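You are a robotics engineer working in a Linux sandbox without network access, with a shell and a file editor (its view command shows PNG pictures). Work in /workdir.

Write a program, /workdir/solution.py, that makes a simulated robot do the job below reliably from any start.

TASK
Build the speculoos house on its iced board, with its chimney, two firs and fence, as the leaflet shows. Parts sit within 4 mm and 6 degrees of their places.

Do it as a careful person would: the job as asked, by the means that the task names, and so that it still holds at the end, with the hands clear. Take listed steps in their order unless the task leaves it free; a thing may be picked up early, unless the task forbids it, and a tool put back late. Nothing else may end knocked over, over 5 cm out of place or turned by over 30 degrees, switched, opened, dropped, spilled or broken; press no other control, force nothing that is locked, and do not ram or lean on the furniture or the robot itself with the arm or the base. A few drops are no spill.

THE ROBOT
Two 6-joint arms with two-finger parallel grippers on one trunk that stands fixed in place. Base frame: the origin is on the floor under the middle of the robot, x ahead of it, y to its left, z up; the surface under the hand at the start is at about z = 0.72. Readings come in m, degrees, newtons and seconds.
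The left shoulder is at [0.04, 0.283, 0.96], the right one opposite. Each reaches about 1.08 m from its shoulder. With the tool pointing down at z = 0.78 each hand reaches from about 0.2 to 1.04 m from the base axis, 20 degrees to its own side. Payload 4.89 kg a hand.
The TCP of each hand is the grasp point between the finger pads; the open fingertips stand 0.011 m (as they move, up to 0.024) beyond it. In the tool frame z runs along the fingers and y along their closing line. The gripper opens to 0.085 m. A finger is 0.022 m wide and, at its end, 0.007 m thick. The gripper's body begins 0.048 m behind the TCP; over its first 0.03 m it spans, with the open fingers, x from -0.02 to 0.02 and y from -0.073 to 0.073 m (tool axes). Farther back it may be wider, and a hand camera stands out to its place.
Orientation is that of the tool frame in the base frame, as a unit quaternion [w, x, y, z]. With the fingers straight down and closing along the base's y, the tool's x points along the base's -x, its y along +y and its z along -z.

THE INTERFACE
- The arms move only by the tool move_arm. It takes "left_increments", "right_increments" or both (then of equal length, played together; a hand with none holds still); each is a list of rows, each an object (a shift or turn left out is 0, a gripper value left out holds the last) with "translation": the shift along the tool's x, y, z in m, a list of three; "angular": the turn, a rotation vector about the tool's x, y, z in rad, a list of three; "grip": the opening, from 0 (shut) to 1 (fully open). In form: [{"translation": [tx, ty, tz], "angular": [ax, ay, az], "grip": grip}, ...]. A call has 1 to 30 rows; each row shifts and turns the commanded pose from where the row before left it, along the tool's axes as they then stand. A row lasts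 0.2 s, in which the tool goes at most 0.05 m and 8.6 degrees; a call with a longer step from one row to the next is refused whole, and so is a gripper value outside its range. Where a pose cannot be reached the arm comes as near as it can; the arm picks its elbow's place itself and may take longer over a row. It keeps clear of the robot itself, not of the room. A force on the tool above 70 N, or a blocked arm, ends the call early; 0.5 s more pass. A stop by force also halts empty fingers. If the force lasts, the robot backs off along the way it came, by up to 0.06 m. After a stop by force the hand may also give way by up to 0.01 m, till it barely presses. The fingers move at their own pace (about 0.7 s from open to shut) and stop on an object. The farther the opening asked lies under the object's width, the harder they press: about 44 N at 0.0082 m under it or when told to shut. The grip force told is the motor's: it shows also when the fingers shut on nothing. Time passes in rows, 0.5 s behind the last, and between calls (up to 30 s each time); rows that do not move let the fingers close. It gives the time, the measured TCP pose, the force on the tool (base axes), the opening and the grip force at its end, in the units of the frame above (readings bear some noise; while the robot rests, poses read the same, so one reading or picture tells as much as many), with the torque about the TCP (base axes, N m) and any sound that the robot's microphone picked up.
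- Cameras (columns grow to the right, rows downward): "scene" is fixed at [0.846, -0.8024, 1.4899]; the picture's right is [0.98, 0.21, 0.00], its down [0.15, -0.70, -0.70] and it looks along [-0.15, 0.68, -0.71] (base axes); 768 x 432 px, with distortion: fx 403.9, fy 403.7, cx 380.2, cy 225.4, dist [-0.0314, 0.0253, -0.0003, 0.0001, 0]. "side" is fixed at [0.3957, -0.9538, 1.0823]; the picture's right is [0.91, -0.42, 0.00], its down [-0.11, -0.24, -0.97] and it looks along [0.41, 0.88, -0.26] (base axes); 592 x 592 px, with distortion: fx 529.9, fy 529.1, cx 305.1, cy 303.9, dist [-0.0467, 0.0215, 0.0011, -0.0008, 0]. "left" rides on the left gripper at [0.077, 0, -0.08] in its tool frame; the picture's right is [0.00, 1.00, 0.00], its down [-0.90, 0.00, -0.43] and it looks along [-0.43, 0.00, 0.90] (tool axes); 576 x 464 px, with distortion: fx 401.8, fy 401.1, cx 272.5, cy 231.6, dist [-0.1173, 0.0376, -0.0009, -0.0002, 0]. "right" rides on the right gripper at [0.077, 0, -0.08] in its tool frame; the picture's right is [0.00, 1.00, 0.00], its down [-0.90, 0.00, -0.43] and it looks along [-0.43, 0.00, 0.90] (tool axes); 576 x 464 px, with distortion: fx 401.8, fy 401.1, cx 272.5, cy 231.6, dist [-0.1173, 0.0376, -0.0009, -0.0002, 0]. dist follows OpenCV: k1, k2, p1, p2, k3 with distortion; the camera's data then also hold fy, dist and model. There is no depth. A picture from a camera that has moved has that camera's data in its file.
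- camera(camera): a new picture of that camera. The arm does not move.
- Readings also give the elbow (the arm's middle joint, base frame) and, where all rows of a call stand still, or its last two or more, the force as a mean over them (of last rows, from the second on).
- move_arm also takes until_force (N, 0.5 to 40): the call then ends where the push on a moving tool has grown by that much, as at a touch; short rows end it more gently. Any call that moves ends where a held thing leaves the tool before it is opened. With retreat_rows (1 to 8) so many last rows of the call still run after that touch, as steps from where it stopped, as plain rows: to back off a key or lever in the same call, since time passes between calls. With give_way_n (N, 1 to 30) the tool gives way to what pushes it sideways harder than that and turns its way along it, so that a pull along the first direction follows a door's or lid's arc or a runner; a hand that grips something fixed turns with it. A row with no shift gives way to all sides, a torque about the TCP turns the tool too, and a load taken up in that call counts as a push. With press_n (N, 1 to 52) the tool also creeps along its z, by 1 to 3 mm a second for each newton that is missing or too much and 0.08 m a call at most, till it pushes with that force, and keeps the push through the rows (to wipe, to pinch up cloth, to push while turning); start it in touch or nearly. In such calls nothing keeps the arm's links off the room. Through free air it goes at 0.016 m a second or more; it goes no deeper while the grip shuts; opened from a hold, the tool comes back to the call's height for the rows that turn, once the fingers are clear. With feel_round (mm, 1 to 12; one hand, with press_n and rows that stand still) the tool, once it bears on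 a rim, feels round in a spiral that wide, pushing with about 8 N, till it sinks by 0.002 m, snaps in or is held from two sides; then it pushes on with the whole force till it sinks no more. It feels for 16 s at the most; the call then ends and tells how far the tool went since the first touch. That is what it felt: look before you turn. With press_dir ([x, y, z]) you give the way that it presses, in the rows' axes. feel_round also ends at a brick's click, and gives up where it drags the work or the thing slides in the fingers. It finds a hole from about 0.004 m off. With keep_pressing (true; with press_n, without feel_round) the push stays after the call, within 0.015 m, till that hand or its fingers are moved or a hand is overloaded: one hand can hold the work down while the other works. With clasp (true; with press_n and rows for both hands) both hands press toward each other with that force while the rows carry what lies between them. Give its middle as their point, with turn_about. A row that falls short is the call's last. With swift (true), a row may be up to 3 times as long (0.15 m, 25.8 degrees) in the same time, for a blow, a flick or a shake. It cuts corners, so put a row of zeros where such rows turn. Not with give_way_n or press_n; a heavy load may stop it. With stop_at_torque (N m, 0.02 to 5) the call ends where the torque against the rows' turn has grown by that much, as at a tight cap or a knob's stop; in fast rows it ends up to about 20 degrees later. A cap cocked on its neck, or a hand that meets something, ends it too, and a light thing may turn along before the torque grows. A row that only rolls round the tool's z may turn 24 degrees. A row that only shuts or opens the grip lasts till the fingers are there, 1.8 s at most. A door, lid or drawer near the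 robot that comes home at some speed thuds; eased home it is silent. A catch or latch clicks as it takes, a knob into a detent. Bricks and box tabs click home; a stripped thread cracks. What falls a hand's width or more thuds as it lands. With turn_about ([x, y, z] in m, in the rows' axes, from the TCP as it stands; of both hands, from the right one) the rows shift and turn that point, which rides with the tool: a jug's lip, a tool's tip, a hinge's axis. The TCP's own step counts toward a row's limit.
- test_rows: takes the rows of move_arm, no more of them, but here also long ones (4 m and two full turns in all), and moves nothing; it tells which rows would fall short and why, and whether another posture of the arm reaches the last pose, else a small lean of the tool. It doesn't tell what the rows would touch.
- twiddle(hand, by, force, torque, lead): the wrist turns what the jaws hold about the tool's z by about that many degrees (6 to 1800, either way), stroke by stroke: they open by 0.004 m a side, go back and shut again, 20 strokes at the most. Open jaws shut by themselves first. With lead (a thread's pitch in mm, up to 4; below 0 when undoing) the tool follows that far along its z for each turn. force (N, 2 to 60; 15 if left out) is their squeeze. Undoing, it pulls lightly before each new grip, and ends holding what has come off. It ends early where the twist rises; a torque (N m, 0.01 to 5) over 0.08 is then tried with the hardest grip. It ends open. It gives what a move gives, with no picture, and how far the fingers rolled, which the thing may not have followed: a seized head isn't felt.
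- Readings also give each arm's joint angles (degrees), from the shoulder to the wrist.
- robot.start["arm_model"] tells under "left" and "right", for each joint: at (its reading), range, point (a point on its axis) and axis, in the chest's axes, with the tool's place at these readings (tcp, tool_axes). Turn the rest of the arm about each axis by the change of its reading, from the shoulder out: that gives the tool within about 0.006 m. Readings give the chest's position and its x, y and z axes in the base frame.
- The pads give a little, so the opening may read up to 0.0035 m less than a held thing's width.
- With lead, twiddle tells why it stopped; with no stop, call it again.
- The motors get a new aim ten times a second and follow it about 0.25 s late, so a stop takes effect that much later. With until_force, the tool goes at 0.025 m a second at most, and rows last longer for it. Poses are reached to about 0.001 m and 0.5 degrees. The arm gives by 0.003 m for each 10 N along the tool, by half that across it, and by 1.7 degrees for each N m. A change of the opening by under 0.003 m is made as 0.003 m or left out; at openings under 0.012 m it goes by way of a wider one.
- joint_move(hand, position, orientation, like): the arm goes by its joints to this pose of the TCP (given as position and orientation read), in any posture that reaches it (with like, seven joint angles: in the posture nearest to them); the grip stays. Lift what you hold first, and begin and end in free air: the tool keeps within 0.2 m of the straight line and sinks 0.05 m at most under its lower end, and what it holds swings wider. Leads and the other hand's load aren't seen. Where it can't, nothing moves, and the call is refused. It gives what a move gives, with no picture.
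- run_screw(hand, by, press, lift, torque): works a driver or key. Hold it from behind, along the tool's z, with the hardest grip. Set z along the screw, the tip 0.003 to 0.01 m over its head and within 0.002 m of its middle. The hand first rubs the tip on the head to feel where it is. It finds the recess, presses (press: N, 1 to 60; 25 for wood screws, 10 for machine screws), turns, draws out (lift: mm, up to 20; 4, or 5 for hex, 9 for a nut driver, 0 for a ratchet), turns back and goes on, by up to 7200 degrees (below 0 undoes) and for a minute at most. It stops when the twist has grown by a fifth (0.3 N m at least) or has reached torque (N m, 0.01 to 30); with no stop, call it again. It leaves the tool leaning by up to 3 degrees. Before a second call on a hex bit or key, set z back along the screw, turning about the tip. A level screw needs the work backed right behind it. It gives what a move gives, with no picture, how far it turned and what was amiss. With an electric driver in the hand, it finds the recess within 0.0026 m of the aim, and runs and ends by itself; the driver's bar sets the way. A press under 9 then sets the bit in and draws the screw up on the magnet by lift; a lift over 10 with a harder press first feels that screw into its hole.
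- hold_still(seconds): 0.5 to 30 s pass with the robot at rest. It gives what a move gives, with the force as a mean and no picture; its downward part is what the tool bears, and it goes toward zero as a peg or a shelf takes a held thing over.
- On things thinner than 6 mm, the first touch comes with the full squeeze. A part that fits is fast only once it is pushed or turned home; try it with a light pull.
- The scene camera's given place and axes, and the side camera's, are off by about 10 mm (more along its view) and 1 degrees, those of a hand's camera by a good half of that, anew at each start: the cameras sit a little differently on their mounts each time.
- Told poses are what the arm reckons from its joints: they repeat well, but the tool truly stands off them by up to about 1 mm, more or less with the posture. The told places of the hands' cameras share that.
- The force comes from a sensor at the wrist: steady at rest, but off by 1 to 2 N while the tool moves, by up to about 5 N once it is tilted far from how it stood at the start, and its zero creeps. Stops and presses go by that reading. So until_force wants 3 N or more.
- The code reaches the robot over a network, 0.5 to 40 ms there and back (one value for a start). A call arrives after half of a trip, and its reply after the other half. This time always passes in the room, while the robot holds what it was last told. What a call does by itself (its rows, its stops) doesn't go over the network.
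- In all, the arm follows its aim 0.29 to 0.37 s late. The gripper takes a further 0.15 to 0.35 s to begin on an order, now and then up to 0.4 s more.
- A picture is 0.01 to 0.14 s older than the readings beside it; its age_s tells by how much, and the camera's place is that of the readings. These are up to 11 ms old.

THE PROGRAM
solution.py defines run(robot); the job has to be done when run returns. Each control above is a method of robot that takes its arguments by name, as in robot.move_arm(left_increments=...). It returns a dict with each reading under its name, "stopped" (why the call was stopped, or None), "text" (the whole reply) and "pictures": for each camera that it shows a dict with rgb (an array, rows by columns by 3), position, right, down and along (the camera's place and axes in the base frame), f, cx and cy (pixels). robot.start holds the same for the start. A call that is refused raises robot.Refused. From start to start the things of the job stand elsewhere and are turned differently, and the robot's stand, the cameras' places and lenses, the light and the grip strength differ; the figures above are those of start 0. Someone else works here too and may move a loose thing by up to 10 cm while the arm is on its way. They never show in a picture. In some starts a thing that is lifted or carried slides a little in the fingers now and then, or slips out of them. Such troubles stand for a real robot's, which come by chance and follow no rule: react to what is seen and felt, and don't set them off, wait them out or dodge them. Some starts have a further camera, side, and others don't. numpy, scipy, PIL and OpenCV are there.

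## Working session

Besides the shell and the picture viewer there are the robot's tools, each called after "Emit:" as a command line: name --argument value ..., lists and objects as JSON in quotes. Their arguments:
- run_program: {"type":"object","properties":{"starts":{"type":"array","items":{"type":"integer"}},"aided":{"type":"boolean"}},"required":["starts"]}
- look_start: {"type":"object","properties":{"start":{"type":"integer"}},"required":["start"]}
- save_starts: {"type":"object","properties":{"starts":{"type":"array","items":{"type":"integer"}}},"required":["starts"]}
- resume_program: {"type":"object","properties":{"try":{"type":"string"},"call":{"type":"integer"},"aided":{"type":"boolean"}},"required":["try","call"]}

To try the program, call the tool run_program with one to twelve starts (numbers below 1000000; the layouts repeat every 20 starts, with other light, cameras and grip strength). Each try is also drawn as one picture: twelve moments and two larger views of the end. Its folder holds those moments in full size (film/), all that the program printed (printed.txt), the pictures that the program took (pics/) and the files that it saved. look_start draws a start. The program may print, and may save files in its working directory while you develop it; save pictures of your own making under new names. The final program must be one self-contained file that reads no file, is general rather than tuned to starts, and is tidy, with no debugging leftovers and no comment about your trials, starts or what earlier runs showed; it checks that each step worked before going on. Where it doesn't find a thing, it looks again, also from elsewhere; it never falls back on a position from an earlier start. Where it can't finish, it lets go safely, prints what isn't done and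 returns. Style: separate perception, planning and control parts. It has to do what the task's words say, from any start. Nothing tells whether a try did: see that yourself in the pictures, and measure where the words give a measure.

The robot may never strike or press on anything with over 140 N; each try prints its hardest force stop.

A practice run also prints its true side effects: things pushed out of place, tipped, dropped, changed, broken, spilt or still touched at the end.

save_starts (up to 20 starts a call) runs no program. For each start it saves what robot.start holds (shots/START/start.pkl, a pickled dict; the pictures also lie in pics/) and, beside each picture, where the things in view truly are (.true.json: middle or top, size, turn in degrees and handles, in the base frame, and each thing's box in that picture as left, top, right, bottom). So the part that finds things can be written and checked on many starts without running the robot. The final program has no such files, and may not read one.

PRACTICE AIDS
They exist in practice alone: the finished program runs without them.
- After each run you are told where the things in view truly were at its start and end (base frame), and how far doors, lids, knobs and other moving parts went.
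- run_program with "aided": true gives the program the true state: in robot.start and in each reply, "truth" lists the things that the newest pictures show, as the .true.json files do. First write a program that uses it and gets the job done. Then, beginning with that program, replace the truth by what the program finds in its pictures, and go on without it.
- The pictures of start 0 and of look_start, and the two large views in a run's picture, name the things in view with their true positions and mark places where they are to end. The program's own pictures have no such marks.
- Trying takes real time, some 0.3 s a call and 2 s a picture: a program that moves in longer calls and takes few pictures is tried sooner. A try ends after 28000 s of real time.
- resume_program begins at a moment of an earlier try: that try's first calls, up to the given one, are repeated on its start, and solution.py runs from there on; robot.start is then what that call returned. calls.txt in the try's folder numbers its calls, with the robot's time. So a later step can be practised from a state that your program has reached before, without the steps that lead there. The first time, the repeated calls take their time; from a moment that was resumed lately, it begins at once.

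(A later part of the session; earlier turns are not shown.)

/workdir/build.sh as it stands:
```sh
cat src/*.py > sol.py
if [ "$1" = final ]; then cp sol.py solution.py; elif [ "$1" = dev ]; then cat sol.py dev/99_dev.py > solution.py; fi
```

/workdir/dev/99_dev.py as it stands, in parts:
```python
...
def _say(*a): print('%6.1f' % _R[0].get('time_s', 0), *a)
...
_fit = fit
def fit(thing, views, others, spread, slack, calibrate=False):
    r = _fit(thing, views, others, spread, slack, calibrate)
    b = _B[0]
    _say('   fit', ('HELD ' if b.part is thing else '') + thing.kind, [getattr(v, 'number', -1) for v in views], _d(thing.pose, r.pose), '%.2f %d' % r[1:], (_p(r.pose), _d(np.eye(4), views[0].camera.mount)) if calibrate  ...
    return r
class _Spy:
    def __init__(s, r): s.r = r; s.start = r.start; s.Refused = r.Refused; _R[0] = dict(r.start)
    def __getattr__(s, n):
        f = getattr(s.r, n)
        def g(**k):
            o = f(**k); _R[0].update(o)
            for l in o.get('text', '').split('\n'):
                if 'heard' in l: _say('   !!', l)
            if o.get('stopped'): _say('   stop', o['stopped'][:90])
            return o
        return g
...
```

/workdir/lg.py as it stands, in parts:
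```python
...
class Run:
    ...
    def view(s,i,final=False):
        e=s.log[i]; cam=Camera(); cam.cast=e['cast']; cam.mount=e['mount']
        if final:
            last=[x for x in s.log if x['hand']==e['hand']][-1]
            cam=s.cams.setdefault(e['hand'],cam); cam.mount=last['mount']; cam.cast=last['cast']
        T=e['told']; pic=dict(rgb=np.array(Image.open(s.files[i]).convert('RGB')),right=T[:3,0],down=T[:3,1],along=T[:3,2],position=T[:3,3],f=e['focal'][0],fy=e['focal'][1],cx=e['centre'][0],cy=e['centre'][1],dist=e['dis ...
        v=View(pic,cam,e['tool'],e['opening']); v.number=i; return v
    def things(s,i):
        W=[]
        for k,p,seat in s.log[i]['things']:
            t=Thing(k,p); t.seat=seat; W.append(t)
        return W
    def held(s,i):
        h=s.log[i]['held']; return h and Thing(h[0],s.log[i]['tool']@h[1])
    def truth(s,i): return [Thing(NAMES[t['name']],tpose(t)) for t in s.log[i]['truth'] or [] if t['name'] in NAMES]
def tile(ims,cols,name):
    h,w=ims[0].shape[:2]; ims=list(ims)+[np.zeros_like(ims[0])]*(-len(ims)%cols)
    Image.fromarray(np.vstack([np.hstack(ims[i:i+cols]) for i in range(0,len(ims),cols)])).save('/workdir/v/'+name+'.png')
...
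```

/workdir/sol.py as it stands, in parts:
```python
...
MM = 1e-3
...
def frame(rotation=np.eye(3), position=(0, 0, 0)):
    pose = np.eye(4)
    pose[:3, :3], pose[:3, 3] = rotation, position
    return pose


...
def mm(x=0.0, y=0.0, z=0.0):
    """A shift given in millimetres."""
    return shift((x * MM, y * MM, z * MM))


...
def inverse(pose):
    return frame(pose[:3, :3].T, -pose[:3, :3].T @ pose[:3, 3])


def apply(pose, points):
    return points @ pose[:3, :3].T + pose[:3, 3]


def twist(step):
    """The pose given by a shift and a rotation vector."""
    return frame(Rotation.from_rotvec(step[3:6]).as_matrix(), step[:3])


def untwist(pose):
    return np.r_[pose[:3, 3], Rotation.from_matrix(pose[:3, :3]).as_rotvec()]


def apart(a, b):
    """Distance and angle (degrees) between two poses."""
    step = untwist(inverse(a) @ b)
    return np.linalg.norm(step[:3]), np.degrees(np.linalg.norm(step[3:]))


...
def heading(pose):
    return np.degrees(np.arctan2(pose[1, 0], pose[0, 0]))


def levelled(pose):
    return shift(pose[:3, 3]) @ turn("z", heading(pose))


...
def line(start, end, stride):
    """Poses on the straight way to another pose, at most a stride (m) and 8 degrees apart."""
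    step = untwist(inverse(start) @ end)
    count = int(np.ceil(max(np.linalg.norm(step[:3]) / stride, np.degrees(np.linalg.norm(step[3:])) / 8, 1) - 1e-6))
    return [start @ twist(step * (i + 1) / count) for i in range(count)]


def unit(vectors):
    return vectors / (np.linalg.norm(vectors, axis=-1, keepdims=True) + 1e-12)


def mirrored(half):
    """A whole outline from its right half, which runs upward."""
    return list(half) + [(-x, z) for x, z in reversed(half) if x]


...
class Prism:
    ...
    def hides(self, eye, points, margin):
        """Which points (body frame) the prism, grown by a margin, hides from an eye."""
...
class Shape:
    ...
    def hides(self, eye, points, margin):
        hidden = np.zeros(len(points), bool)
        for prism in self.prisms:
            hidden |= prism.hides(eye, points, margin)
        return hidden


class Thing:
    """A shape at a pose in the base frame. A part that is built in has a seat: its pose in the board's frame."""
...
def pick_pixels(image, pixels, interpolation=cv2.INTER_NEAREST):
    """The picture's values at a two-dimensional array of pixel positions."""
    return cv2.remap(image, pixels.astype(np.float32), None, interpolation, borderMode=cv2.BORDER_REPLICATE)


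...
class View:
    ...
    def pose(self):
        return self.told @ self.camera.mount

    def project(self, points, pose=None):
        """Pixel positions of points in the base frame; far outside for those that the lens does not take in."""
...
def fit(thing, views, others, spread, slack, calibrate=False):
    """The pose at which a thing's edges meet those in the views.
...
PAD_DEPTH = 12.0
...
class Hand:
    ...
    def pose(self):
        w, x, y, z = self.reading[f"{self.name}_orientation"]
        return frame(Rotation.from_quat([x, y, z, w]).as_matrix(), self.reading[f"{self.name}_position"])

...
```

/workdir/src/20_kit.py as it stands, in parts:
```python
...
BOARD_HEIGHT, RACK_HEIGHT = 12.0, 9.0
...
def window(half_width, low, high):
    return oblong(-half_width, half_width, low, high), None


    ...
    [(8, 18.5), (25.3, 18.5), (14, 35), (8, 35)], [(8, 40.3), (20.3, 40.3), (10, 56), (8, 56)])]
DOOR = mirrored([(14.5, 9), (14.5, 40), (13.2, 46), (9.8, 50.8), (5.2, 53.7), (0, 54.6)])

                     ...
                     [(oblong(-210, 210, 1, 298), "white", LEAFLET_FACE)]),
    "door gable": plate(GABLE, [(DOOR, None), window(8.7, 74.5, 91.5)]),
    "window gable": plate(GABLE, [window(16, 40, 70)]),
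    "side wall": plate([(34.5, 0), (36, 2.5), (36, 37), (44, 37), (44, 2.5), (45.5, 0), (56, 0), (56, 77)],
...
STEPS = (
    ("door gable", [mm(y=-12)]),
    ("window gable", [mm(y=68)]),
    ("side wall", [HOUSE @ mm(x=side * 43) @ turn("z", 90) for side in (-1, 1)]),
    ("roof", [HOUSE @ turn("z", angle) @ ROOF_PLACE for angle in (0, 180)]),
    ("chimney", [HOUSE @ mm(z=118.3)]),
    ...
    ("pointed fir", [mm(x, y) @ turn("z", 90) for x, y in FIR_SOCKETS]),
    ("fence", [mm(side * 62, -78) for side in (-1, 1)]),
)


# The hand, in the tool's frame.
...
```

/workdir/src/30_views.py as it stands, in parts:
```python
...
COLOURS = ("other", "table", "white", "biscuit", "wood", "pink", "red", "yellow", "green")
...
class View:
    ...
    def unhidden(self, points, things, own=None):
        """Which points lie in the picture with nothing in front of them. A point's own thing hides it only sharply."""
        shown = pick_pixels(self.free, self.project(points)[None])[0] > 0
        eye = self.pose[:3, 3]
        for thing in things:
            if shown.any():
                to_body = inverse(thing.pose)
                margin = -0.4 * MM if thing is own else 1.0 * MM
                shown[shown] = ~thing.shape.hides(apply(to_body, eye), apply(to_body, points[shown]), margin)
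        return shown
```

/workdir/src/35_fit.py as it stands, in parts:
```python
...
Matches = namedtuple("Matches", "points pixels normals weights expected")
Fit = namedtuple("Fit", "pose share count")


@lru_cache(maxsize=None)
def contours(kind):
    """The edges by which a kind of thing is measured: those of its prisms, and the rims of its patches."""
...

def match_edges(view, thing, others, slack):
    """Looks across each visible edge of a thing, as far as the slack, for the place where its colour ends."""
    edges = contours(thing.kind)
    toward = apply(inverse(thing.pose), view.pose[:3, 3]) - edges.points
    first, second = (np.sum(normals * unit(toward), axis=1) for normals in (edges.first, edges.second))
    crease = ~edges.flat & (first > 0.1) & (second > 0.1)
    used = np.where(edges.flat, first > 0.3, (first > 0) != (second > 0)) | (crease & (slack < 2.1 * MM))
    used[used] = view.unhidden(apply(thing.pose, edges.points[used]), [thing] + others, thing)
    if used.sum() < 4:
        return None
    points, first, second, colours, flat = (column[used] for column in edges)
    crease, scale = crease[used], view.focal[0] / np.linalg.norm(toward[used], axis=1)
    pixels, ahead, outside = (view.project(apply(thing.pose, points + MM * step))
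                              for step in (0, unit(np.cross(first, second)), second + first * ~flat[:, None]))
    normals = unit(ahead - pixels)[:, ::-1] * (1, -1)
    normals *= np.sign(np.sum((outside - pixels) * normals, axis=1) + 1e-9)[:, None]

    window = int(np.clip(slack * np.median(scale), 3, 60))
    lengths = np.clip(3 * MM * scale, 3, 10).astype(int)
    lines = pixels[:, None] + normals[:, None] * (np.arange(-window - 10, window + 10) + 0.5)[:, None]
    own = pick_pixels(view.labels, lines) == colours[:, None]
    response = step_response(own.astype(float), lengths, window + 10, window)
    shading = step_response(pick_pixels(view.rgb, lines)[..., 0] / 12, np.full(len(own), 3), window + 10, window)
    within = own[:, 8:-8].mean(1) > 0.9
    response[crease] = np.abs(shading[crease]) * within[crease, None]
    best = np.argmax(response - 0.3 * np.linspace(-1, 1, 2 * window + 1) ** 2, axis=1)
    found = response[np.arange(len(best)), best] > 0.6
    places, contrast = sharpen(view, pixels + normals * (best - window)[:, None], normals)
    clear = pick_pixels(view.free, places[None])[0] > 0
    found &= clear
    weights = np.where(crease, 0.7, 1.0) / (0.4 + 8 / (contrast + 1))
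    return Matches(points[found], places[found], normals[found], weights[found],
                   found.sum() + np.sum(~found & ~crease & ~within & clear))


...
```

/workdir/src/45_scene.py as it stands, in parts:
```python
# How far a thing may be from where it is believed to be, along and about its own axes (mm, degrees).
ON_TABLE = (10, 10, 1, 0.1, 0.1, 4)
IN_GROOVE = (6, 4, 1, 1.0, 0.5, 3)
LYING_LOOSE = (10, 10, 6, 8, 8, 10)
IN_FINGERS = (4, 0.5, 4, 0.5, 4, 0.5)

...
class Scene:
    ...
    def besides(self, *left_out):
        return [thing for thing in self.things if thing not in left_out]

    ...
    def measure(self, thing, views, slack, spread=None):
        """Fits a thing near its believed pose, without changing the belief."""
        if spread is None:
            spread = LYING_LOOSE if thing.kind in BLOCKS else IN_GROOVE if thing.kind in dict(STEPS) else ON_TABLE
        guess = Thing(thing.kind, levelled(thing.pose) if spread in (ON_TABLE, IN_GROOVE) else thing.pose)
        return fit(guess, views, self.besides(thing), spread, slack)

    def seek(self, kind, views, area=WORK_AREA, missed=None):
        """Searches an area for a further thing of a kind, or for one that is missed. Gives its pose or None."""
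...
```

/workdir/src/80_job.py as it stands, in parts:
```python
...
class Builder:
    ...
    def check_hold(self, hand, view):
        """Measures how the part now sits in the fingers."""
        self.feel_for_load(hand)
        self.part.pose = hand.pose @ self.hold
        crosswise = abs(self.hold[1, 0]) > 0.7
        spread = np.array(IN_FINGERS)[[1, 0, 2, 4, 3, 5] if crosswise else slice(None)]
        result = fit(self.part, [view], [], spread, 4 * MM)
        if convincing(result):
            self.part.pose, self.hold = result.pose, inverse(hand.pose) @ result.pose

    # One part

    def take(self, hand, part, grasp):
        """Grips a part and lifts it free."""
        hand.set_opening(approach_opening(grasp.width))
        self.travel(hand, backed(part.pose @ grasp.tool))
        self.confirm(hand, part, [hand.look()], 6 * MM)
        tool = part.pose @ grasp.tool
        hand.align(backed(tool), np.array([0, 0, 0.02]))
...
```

View /workdir/v/a.png

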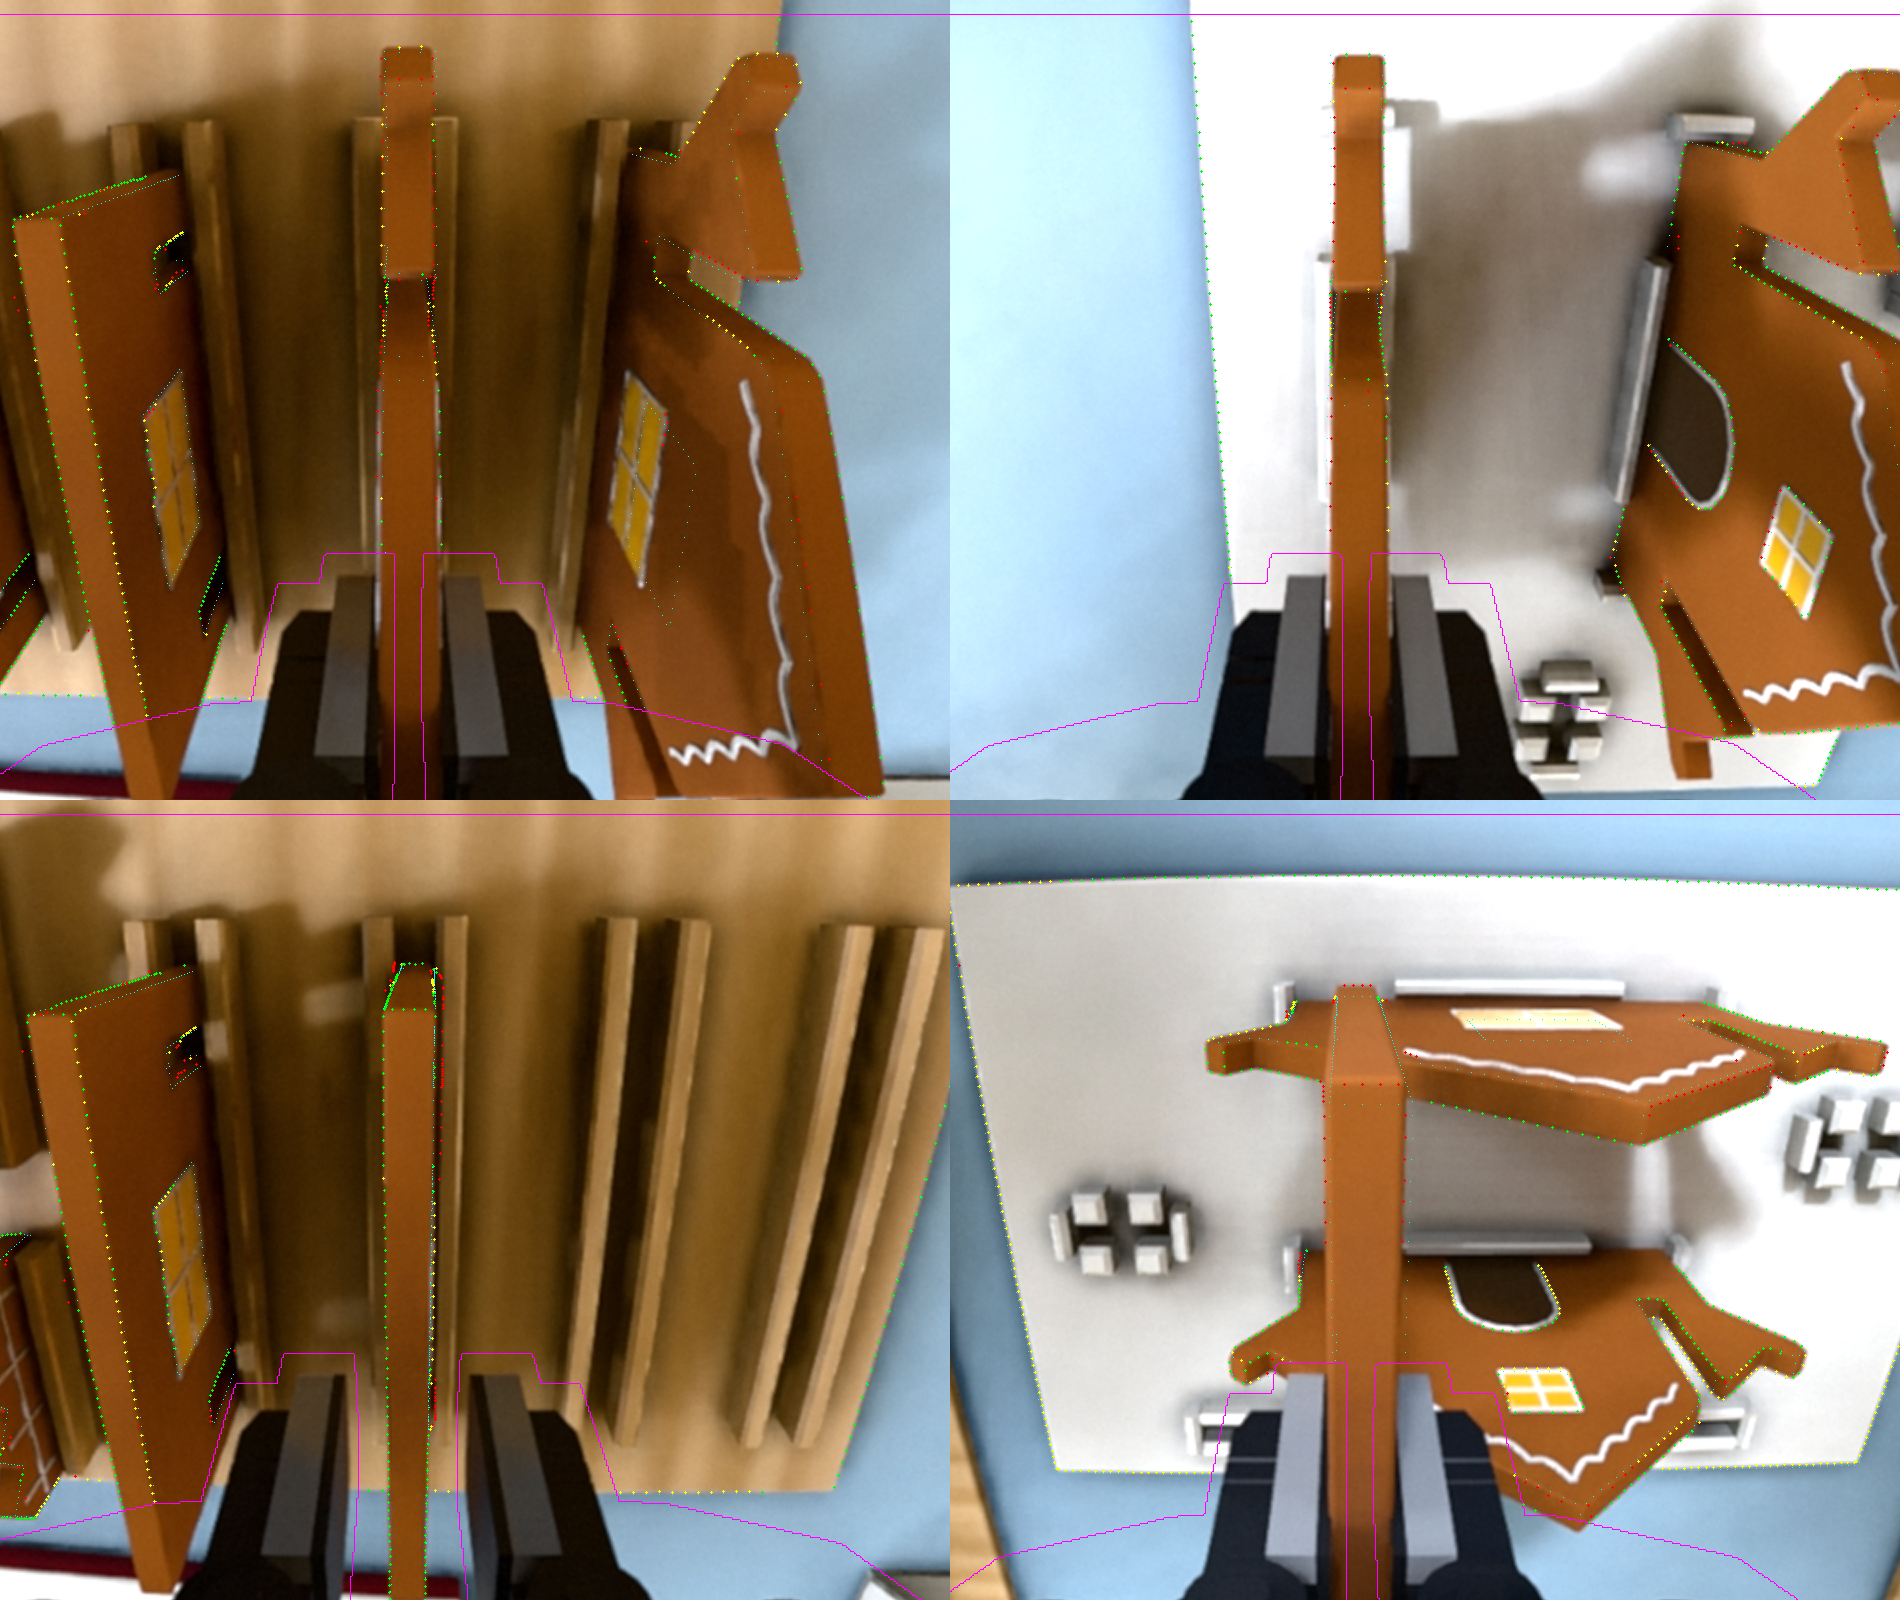

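```bash
cd /workdir
cat > t6.py <<'EOF'
from lg import *
r=Run(8)
def rect(v,pose,y,x0,x1,z0,z1,s=5):
    X,Z=np.meshgrid(np.arange(x0,x1,1/s),np.arange(z1,z0,-1/s))
    P=apply(pose,np.stack([X,np.full(X.shape,y),Z],-1)*MM)
    im=np.clip(pick_pixels(v.rgb,v.project(P),cv2.INTER_CUBIC)*1.3,0,255).astype(np.uint8).copy()
    for x in range(x0,x1,10): cv2.line(im,(int((x-x0)*s),0),(int((x-x0)*s),im.shape[0]),(0,255,255) if x==0 else (90,90,90),1)
    for z in range(z0,z1,10): cv2.line(im,(0,int((z1-z)*s)),(im.shape[1],int((z1-z)*s)),(0,255,255) if z==50 else (90,90,90),1)
    return im
ims=[]
for i,k in ((18,'window gable'),(19,'window gable'),(30,'window gable'),(25,'door gable'),(30,'door gable'),(19,'side wall')):
    v=r.view(i); W=r.things(i); t=[q for q in W if q.kind==k][-1]
    if k=='side wall': t.pose=t.pose@mm(0,2,0)
    p=levelled(t.pose); p[2,3]=.732 if t.seat is not None else .7288
    f=fit(Thing(k,p),[v],[q for q in W if q is not t],(6,6,.3,.1,.05,2),5e-3)
    side=np.sign(apply(inverse(f.pose),v.pose[:3,3])[1])
    ims.append(rect(v,f.pose,side*3.7,-50,50,0,130))
tile(ims,3,'a')
EOF
OMP_NUM_THREADS=1 python3 t6.py
```

```text
(no output)
```

View /workdir/v/a.png

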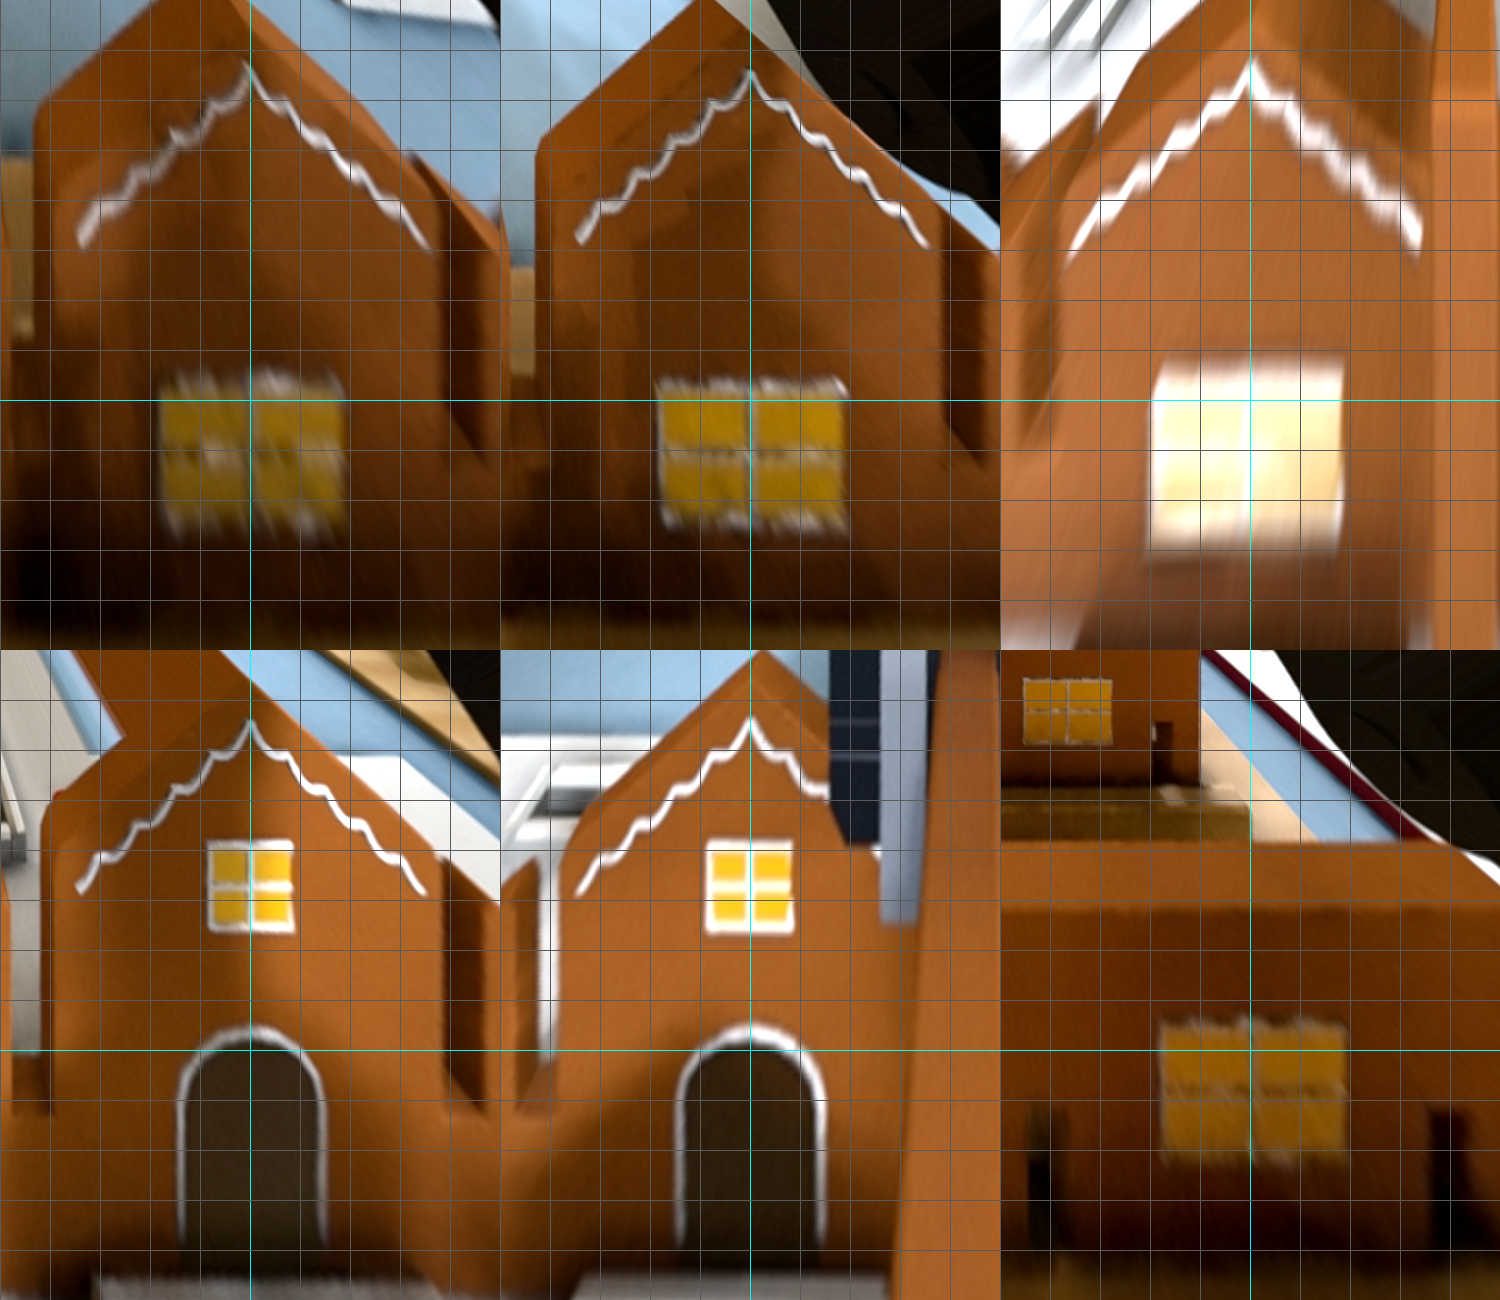

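```bash
cd /workdir; python3 - <<'EOF'
import re
def sub(f,a,b):
    s=open(f).read(); assert s.count(a)==1,(f,a,s.count(a)); open(f,'w').write(s.replace(a,b))
sub('src/20_kit.py','DOOR = mirrored([(14.5, 9), (14.5, 40), (13.2, 46), (9.8, 50.8), (5.2, 53.7), (0, 54.6)])','DOOR = mirrored([(15, 9), (15, 40), (13.9, 45.7), (10.6, 50.6), (5.7, 53.9), (0, 55)])')
sub('src/20_kit.py','window(8.7, 74.5, 91.5)','window(8.7, 73.6, 91.6)')
sub('src/20_kit.py','window(16, 40, 70)','window(18.6, 24.3, 53.7)')
sub('src/30_views.py','''        return shown
''','''        return shown

    def backed_by(self, points, things, margin):
        """Which points show in front of one of the things, or within a margin of that."""
        eye, backed = self.pose[:3, 3], np.zeros(len(points), bool)
        for thing in things:
            to_body = inverse(thing.pose)
            backed |= thing.shape.hides(apply(to_body, eye), apply(to_body, eye + 3 * (points - eye)), margin)
        return backed
''')
s=open('src/35_fit.py').read()
a=s.index('def match_edges'); b=s.index('    window = int(')
s=s[:a]+'''def match_edges(view, thing, others, slack):
    """Looks across each visible edge of a thing, as far as the slack, for the place where its colour ends.

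    Where there is biscuit on both sides of an edge, only the shading changes, and only a short slack will do.
    """
    edges = contours(thing.kind)
    toward = apply(inverse(thing.pose), view.pose[:3, 3]) - edges.points
    first, second = (np.sum(normals * unit(toward), axis=1) for normals in (edges.first, edges.second))
    crease = ~edges.flat & (first > 0.1) & (second > 0.1)
    used = np.where(edges.flat, first > 0.3, (first > 0) != (second > 0)) | crease
    used[used] = view.unhidden(apply(thing.pose, edges.points[used]), [thing] + others, thing)
    outward = edges.second + edges.first * ~edges.flat[:, None]
    rim = used & ~edges.flat & ~crease & (edges.colours == COLOURS.index("biscuit"))
    if rim.any():
        beside = apply(thing.pose, edges.points[rim] + MM * outward[rim])
        crease[rim] = view.backed_by(beside, [t for t in [thing] + others if t.kind in PARTS], 0)
    used &= ~crease | (slack < 2.1 * MM)
    if used.sum() < 4:
        return None
    points, first, second, colours, flat = (column[used] for column in edges)
    crease, scale = crease[used], view.focal[0] / np.linalg.norm(toward[used], axis=1)
    pixels, ahead, outside = (view.project(apply(thing.pose, points + MM * step))
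                              for step in (0, unit(np.cross(first, second)), outward[used]))
    normals = unit(ahead - pixels)[:, ::-1] * (1, -1)
    normals *= np.sign(np.sum((outside - pixels) * normals, axis=1) + 1e-9)[:, None]

'''+s[b:]
a=s.index('def fit(')
s=s[:a]+'''def fit(thing, views, others, spread, slack, axes=None, calibrate=False):
    """The pose at which a thing's edges meet those in the views.

    The spread tells how far the thing may be from its present pose along and about the axes (mm, degrees), which are
    its own unless given, and the slack how far its edges are looked for. With calibrate, the camera's mount is fitted too.
    """
    spread = np.r_[np.array(spread[:3]) * MM, np.radians(spread[3:])]
    if calibrate:
        spread = np.r_[spread, [6 * MM] * 3, np.radians([1.0] * 3)]
    axes = thing.pose if axes is None else axes
    step, pairs, within_axes = np.zeros(len(spread)), [], inverse(axes) @ thing.pose

    def pose_at(at):
        return axes @ twist(at[:6]) @ within_axes

    def misses(at):
        pose = pose_at(at)
        return np.concatenate([
            np.sum((view.project(apply(pose, m.points), view.told @ twist(at[6:]) if calibrate else None) - m.pixels)
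                   * m.normals, axis=1) for view, m in pairs])

    for reach in (slack, slack, max(slack / 2, 2 * MM), max(slack / 4, 2 * MM), 1.5 * MM, 1 * MM):
        trial = Thing(thing.kind, pose_at(step))
        pairs = [(view, m) for view in views for m in [match_edges(view, trial, others, reach)] if m]
        if sum(len(m.points) for _, m in pairs) < 8:
            return Fit(thing.pose, 0.0, 0)
        weights = np.concatenate([m.weights for _, m in pairs])
        weights = weights * min(1.0, np.sqrt(INDEPENDENT_EDGES * len(pairs) / len(weights)))
        base = misses(step)
        slopes = np.column_stack([(misses(step + 1e-5 * axis) - base) / 1e-5 for axis in np.eye(len(step))]) * spread
        change = np.zeros(len(step))
        for scale in np.geomspace(max(np.percentile(np.abs(base), 90), 0.7), 0.7, 8):
            trust = weights ** 2 / (1 + ((base + slopes @ change) / scale) ** 2)
            change = -np.linalg.solve(slopes.T @ (slopes * trust[:, None]) + np.eye(len(step)),
                                      slopes.T @ (base * trust) + step / spread)
        step = step + change * spread
        if calibrate:
            views[0].camera.mount = twist(step[6:])
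    count = int(np.sum(np.abs(misses(step)) < 1.5))
    return Fit(pose_at(step), count / float(sum(m.expected for _, m in pairs)), count)
'''
s=s.replace('''Fit = namedtuple("Fit", "pose share count")
''','''Fit = namedtuple("Fit", "pose share count")
INDEPENDENT_EDGES = 30  # the errors along an edge go together, so a view counts as no more points than this
''')
open('src/35_fit.py','w').write(s)
sub('src/20_kit.py','''    ("fence", [mm(side * 62, -78) for side in (-1, 1)]),
)
''','''    ("fence", [mm(side * 62, -78) for side in (-1, 1)]),
)
PARTS = [kind for kind, _ in STEPS]
''')
sub('src/45_scene.py','''ON_TABLE = (10, 10, 1, 0.1, 0.1, 4)
IN_GROOVE = (6, 4, 1, 1.0, 0.5, 3)''','''ON_TABLE = (10, 10, 1, 0.1, 0.1, 4)
IN_GROOVE = (6, 4, 0.6, 0.3, 0.05, 3)''')
sub('src/45_scene.py','IN_FINGERS = (4, 0.5, 4, 0.5, 4, 0.5)','HELD_FAST = (0.2, 0.3, 0.2, 0.2, 0.1, 0.2)\nHELD_LOOSELY = (4, 0.3, 4, 0.2, 4, 0.2)')
sub('src/45_scene.py','thing.kind in dict(STEPS)','thing.kind in PARTS')
sub('src/45_scene.py','''        guess = Thing(thing.kind, levelled(thing.pose) if spread in (ON_TABLE, IN_GROOVE) else thing.pose)
''','''        guess = Thing(thing.kind, levelled(thing.pose) if spread in (ON_TABLE, IN_GROOVE) else thing.pose)
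        if spread is IN_GROOVE and thing.seat is None:
            guess.pose[2, 3] = self.table + RACK_HEIGHT * MM
''')
s=open('src/80_job.py').read()
a=s.index('        crosswise = abs'); b=s.index('    # One part')
s=s[:a]+'''        pads, others = hand.pose @ mm(z=PAD_DEPTH), self.scene.besides(self.part)
        fit(self.part, [view], others, HELD_LOOSELY, 4 * MM, pads)
        result = fit(self.part, [view], others, HELD_FAST, 2 * MM, pads)

'''+s[b:]
open('src/80_job.py','w').write(s)
s=open('dev/99_dev.py').read()
s=s.replace('''def fit(thing, views, others, spread, slack, calibrate=False):
    r = _fit(thing, views, others, spread, slack, calibrate)''','''def fit(thing, views, others, spread, slack, axes=None, calibrate=False):
    r = _fit(thing, views, others, spread, slack, axes, calibrate)''')
s=s.replace('''            if o.get('stopped'): _say(''','''            _held(o)
            if o.get('stopped'): _say(''')
s=s.replace('''class _Spy:''','''_NM={'iced cake board':'board','door gable':'door gable','window gable':'window gable','biscuit side wall':'side wall','biscuit fence':'fence','biscuit roof half':'roof','forked fir half':'forked fir','pointed fir half':'pointed fir','biscuit chimney':'chimney','biscuit wall rack':'wall rack','biscuit roof rack':'roof rack'}
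_H = [None]
def _held(o):
    b = _B[0]
    if not b or b.part is None or not o.get('truth') or 'left_position' not in o: _H[0] = None if not b or b.part is None else _H[0]; return
    h = min(b.hands.values(), key=lambda h: -abs(o[h.name + '_gripper_force']))
    w, x, y, z = o[h.name + '_orientation']; T = frame(Rotation.from_quat([x, y, z, w]).as_matrix(), o[h.name + '_position'])
    P = T @ b.hold; c = apply(P, b.part.shape.middle)
    ts = [t for t in o['truth'] if _NM.get(t['name']) == b.part.kind]
    if not ts: return
    t = min(ts, key=lambda t: np.linalg.norm(c - t['centre']))
    d = (np.array(t['centre']) - c) @ T[:3, :3] * 1e3; e = np.r_[d, t['tilt'] - np.degrees(np.arccos(min(1, P[2, 2]))), (t['yaw'] - heading(P) + 90) % 180 - 90]
    if _H[0] is None or np.abs(e - _H[0]).max() > 1.6:
        _say('   TRUE in hand', b.part.kind, np.round(e, 1)); _H[0] = e
class _Spy:''')
open('dev/99_dev.py','w').write(s)
EOF
sh build.sh dev; cat > t7.py <<'EOF'
from lg import *
import sys
r=Run(sys.argv[1])
def dd(a,b):
    s=untwist(inverse(a)@b); return '%s %s'%(np.round(s[:3]*1e3,1),np.degrees(s[3:]).round(1))
ref=None
for i,e in enumerate(r.log):
    h=r.held(i)
    if not h: ref=None; continue
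    if ref is None: ref=e['held'][1]; W0=r.things(i); own=min(range(len(W0)),key=lambda k:apart(W0[k].pose,h.pose)[0]+(W0[k].kind!=h.kind))
    h.pose=e['tool']@ref
    v=r.view(i); W=r.things(i); del W[own]; pads=e['tool']@mm(z=12)
    out=[]
    for sp,sl in((HELD_FAST,2e-3),(HELD_LOOSELY,4e-3)):
        f=fit(h,[v],W,sp,sl,pads); out.append('%s %.2f %d'%(dd(h.pose,f.pose),f.share,f.count))
    print(i,h.kind,' | '.join(out))
EOF
OMP_NUM_THREADS=1 python3 t7.py 008
```

```text
19 door gable [-0.  -0.6  0.2] [-0.2 -0.   0.1] 0.89 88 | [-0.1 -0.6  0.8] [-0.2 -0.1  0.1] 0.90 89
20 door gable [-0.  -0.4  0.1] [-0.1  0.  -0.1] 0.84 81 | [ 0.4 -0.4  0.8] [-0.1 -0.3 -0.1] 0.84 83
21 door gable [-0.1 -0.2  0.1] [-0.2  0.  -0.1] 0.73 72 | [ 0.2 -0.2  0.7] [-0.2 -0.2 -0.1] 0.70 69
24 window gable [ 0.3 -0.   0.1] [ 0.1 -0.1 -0. ] 0.55 52 | [-0.4 -0.   1.6] [ 0.   0.8 -0. ] 0.61 54
25 window gable [ 0.3 -0.4  0.1] [-0.2 -0.1 -0.3] 0.78 75 | [-0.5 -0.4  1.6] [-0.2  0.9 -0.3] 0.83 76
26 window gable [ 0.2 -1.2  0. ] [-0.7 -0.  -0.1] 0.73 80 | [ 0.4 -0.8  0.1] [-0.5 -0.1 -0. ] 0.73 74
29 side wall [ 0.3 -0.2  0. ] [-0.2 -0.   0.1] 0.82 89 | [ 1.  -0.3 -0.3] [-0.3 -0.2  0. ] 0.85 90
30 side wall [-0.  -0.6 -0.1] [-0.2  0.   0.2] 0.86 92 | [-0.7 -0.6 -2.4] [-0.3  0.8  0.2] 0.90 97
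```

Emit:
run_program --starts '[0]' --aided true

```text
start 0: the program ran to its end; ended at 208 s after 145 calls; force stops 0; side effects: house back is still touched; picture: runs/009_start0/film.png
truly, at the start (base frame, m): iced cake board middle [0.696, -0.039, 0.731], turned 90.0 degrees; door gable middle [0.83, 0.261, 0.791], turned -88.0 degrees; window gable middle [0.88, 0.263, 0.791], turned -88.0 degrees; biscuit side wall middle [0.78, 0.259, 0.767], turned -88.0 degrees; biscuit fence middle [0.673, 0.301, 0.749], turned -88.0 degrees; biscuit roof half middle [0.707, -0.395, 0.741], turned -90.0 degrees; forked fir half middle [0.772, -0.29, 0.766], turned -90.0 degrees; pointed fir half middle [0.872, -0.29, 0.773], turned -90.0 degrees; biscuit side wall middle [0.73, 0.257, 0.767], turned -88.0 degrees; biscuit fence middle [0.677, 0.209, 0.749], turned -88.0 degrees; biscuit roof half middle [0.894, -0.41, 0.741], turned -34.0 degrees; forked fir half middle [0.722, -0.29, 0.766], turned -90.0 degrees; pointed fir half middle [0.822, -0.29, 0.773], turned -90.0 degrees; biscuit chimney middle [0.609, -0.392, 0.742], turned -52.0 degrees; biscuit wall rack middle [0.775, 0.259, 0.731], turned -88.0 degrees; biscuit roof rack middle [0.772, -0.345, 0.731], turned -90.0 degrees
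truly, at the end (base frame, m): iced cake board middle [0.696, -0.039, 0.731], turned 90.0 degrees; door gable middle [0.708, -0.039, 0.794], turned -90.0 degrees; window gable middle [0.629, -0.047, 0.804], turned -90.0 degrees; biscuit side wall middle [0.78, 0.259, 0.767], turned -88.0 degrees; biscuit fence middle [0.673, 0.301, 0.749], turned -88.0 degrees; biscuit roof half middle [0.707, -0.395, 0.741], turned -90.0 degrees; forked fir half middle [0.772, -0.29, 0.766], turned -90.0 degrees; pointed fir half middle [0.872, -0.29, 0.773], turned -90.0 degrees; biscuit side wall middle [0.73, 0.257, 0.767], turned -88.0 degrees; biscuit fence middle [0.677, 0.209, 0.749], turned -88.0 degrees; biscuit roof half middle [0.894, -0.41, 0.741], turned -34.0 degrees; forked fir half middle [0.722, -0.29, 0.766], turned -90.0 degrees; pointed fir half middle [0.822, -0.29, 0.773], turned -90.0 degrees; biscuit chimney middle [0.609, -0.392, 0.742], turned -52.0 degrees; biscuit wall rack middle [0.775, 0.259, 0.731], turned -88.0 degrees; biscuit roof rack middle [0.772, -0.345, 0.731], turned -90.0 degrees
 208.2 SETBACK Setback the window gable did not go in
Not done: the window gable did not go in
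cpu 10 s, robot 208 s, 26 pictures
```

```bash
cd /workdir; sed -n '/TAKE/,$p' runs/009_start0/trace.txt | cut -c1-170; python3 lg.py 009 23 24 25
```

```text
 114.1 TAKE door gable left [829.4 259.6 727.3] y-87.6 t[ 0.  -0.1] spot [  0.   0. 100.] lean 0
 123.8    fit door gable [18] [ 0.7 -0.  -0.2] [-0.1 -0.  -0. ] 0.90 171 
 128.9    felt False off [ 0.1 -0.5 -0.4] dF [-0.5 -0.1  0.6] sq 0.2
 131.7    grip True 6.8 mm 7.1 N
 131.7    fit HELD door gable [19] [-0.  -0.6  0.8] [-0.2 -0.   0.1] 0.84 83 
 131.7    fit HELD door gable [19] [ 0.  -0.6  0.2] [-0.1 -0.   0.1] 0.81 80 
 133.0    TRUE in hand door gable [ 2.1  0.8 -1.8 -0.2 -0.4]
 137.9    fit HELD door gable [20] [ 0.3 -0.6  1. ] [-0.2 -0.2 -0. ] 0.94 90 
 137.9    fit HELD door gable [20] [ 0.  -0.6  0. ] [-0.2 -0.  -0.1] 0.90 87 
 137.9    fit board [20] [ 0.2 -0.2  0.4] [-0.   0.  -0.1] 0.99 194 
 145.7    stop stopped in row 19 (left hand): the force on the tool changed by as much as was asked; the 
 146.7    felt True off [ 0.1 -0.8  2.3] dF [-0.2 -0.4  1.3] sq 6.5
 146.7    fit HELD door gable [21] [ 0.1 -0.4  0.7] [-0.1 -0.   0. ] 0.69 65 
 146.7    fit HELD door gable [21] [ 0.1 -0.4  0.1] [-0.1 -0.   0. ] 0.67 63 
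 147.8    TRUE in hand door gable [-287.7  462.3  275.4   -0.3   90. ]
 149.4    fit door gable [22] [ 0.8 -0.2 -0.3] [-0.4 -0.   0.3] 0.87 196 
 149.4 TAKE window gable left [879.6 261.8 727. ] y-87.5 t[0.  0.1] spot [  0.   0. 100.] lean 0
 157.3    fit window gable [23] [-4.6 -0.3  0.4] [-0.3  0.   0. ] 0.75 145 
 163.4    felt False off [-0.1 -0.3 -0.6] dF [-0.5  0.5  0.5] sq 0.0
 166.0    grip True 6.8 mm 8.2 N
 166.0    fit HELD window gable [24] [-1.4 -0.4  5.3] [-0.1 -2.7 -0. ] 0.53 55 
 166.0    fit HELD window gable [24] [-0.1 -0.4 -0. ] [-0.1  0.   0. ] 0.53 48 
 167.4    TRUE in hand window gable [-3.6  0.1 -0.6 -0.1  0.2]
 175.5    fit HELD window gable [25] [ 1.4 -0.6  2. ] [-0.4 -5.5 -0.1] 0.51 54 
 175.5    fit HELD window gable [25] [ 0.  -0.8 -0.1] [-0.4 -0.  -0.2] 0.48 45 
 175.5    fit board [25] [ 0.1 -0.  -0.5] [ 0. -0. -0.] 1.00 67 
 179.0    TRUE in hand window gable [-5.5  0.  -1.1  3.8 -0.2]
 179.0    stop stopped in row 10 (left hand): the force on the tool changed by as much as was asked; the 
 181.1    felt True off [-0.   0.4 11.2] dF [ 0.5 -0.1 -0.6] sq 7.2
 184.1    stop stopped in row 9 (left hand): the force on the tool changed by as much as was asked; the c
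 185.1    felt True off [-0.1  0.2 10. ] dF [0.2 0.1 0.6] sq 7.2
 188.3    stop stopped in row 9 (left hand): the force on the tool changed by as much as was asked; the c
 190.3    felt True off [ 0.4 -0.2  9.6] dF [0.3 0.2 0.5] sq 7.6
 193.4    TRUE in hand window gable [-6.2  0.3 -2.2  5.7  0.2]
 193.4    stop stopped in row 9 (left hand): the force on the tool changed by as much as was asked; the c
 194.4    felt True off [-0.   0.1  8.2] dF [-0.5  0.4  0.9] sq 7.2
 197.2    stop stopped in row 8 (left hand): the force on the tool changed by as much as was asked; the c
 198.2    felt True off [-0.1  0.1  8.1] dF [-0.3  0.4  0. ] sq 7.4
 201.4    stop stopped in row 9 (left hand): the force on the tool changed by as much as was asked; the c
 203.4    felt True off [ 0.1 -0.2  8.4] dF [-0.1 -0.5  1.1] sq 7.7
 206.4    stop stopped in row 8 (left hand): the force on the tool changed by as much as was asked; the c
 207.4    felt True off [-0.  -0.1  8.1] dF [ 0.4 -0.3  1.7] sq 6.7
 208.2 SETBACK Setback the window gable did not go in
Not done: the window gable did not go in
```

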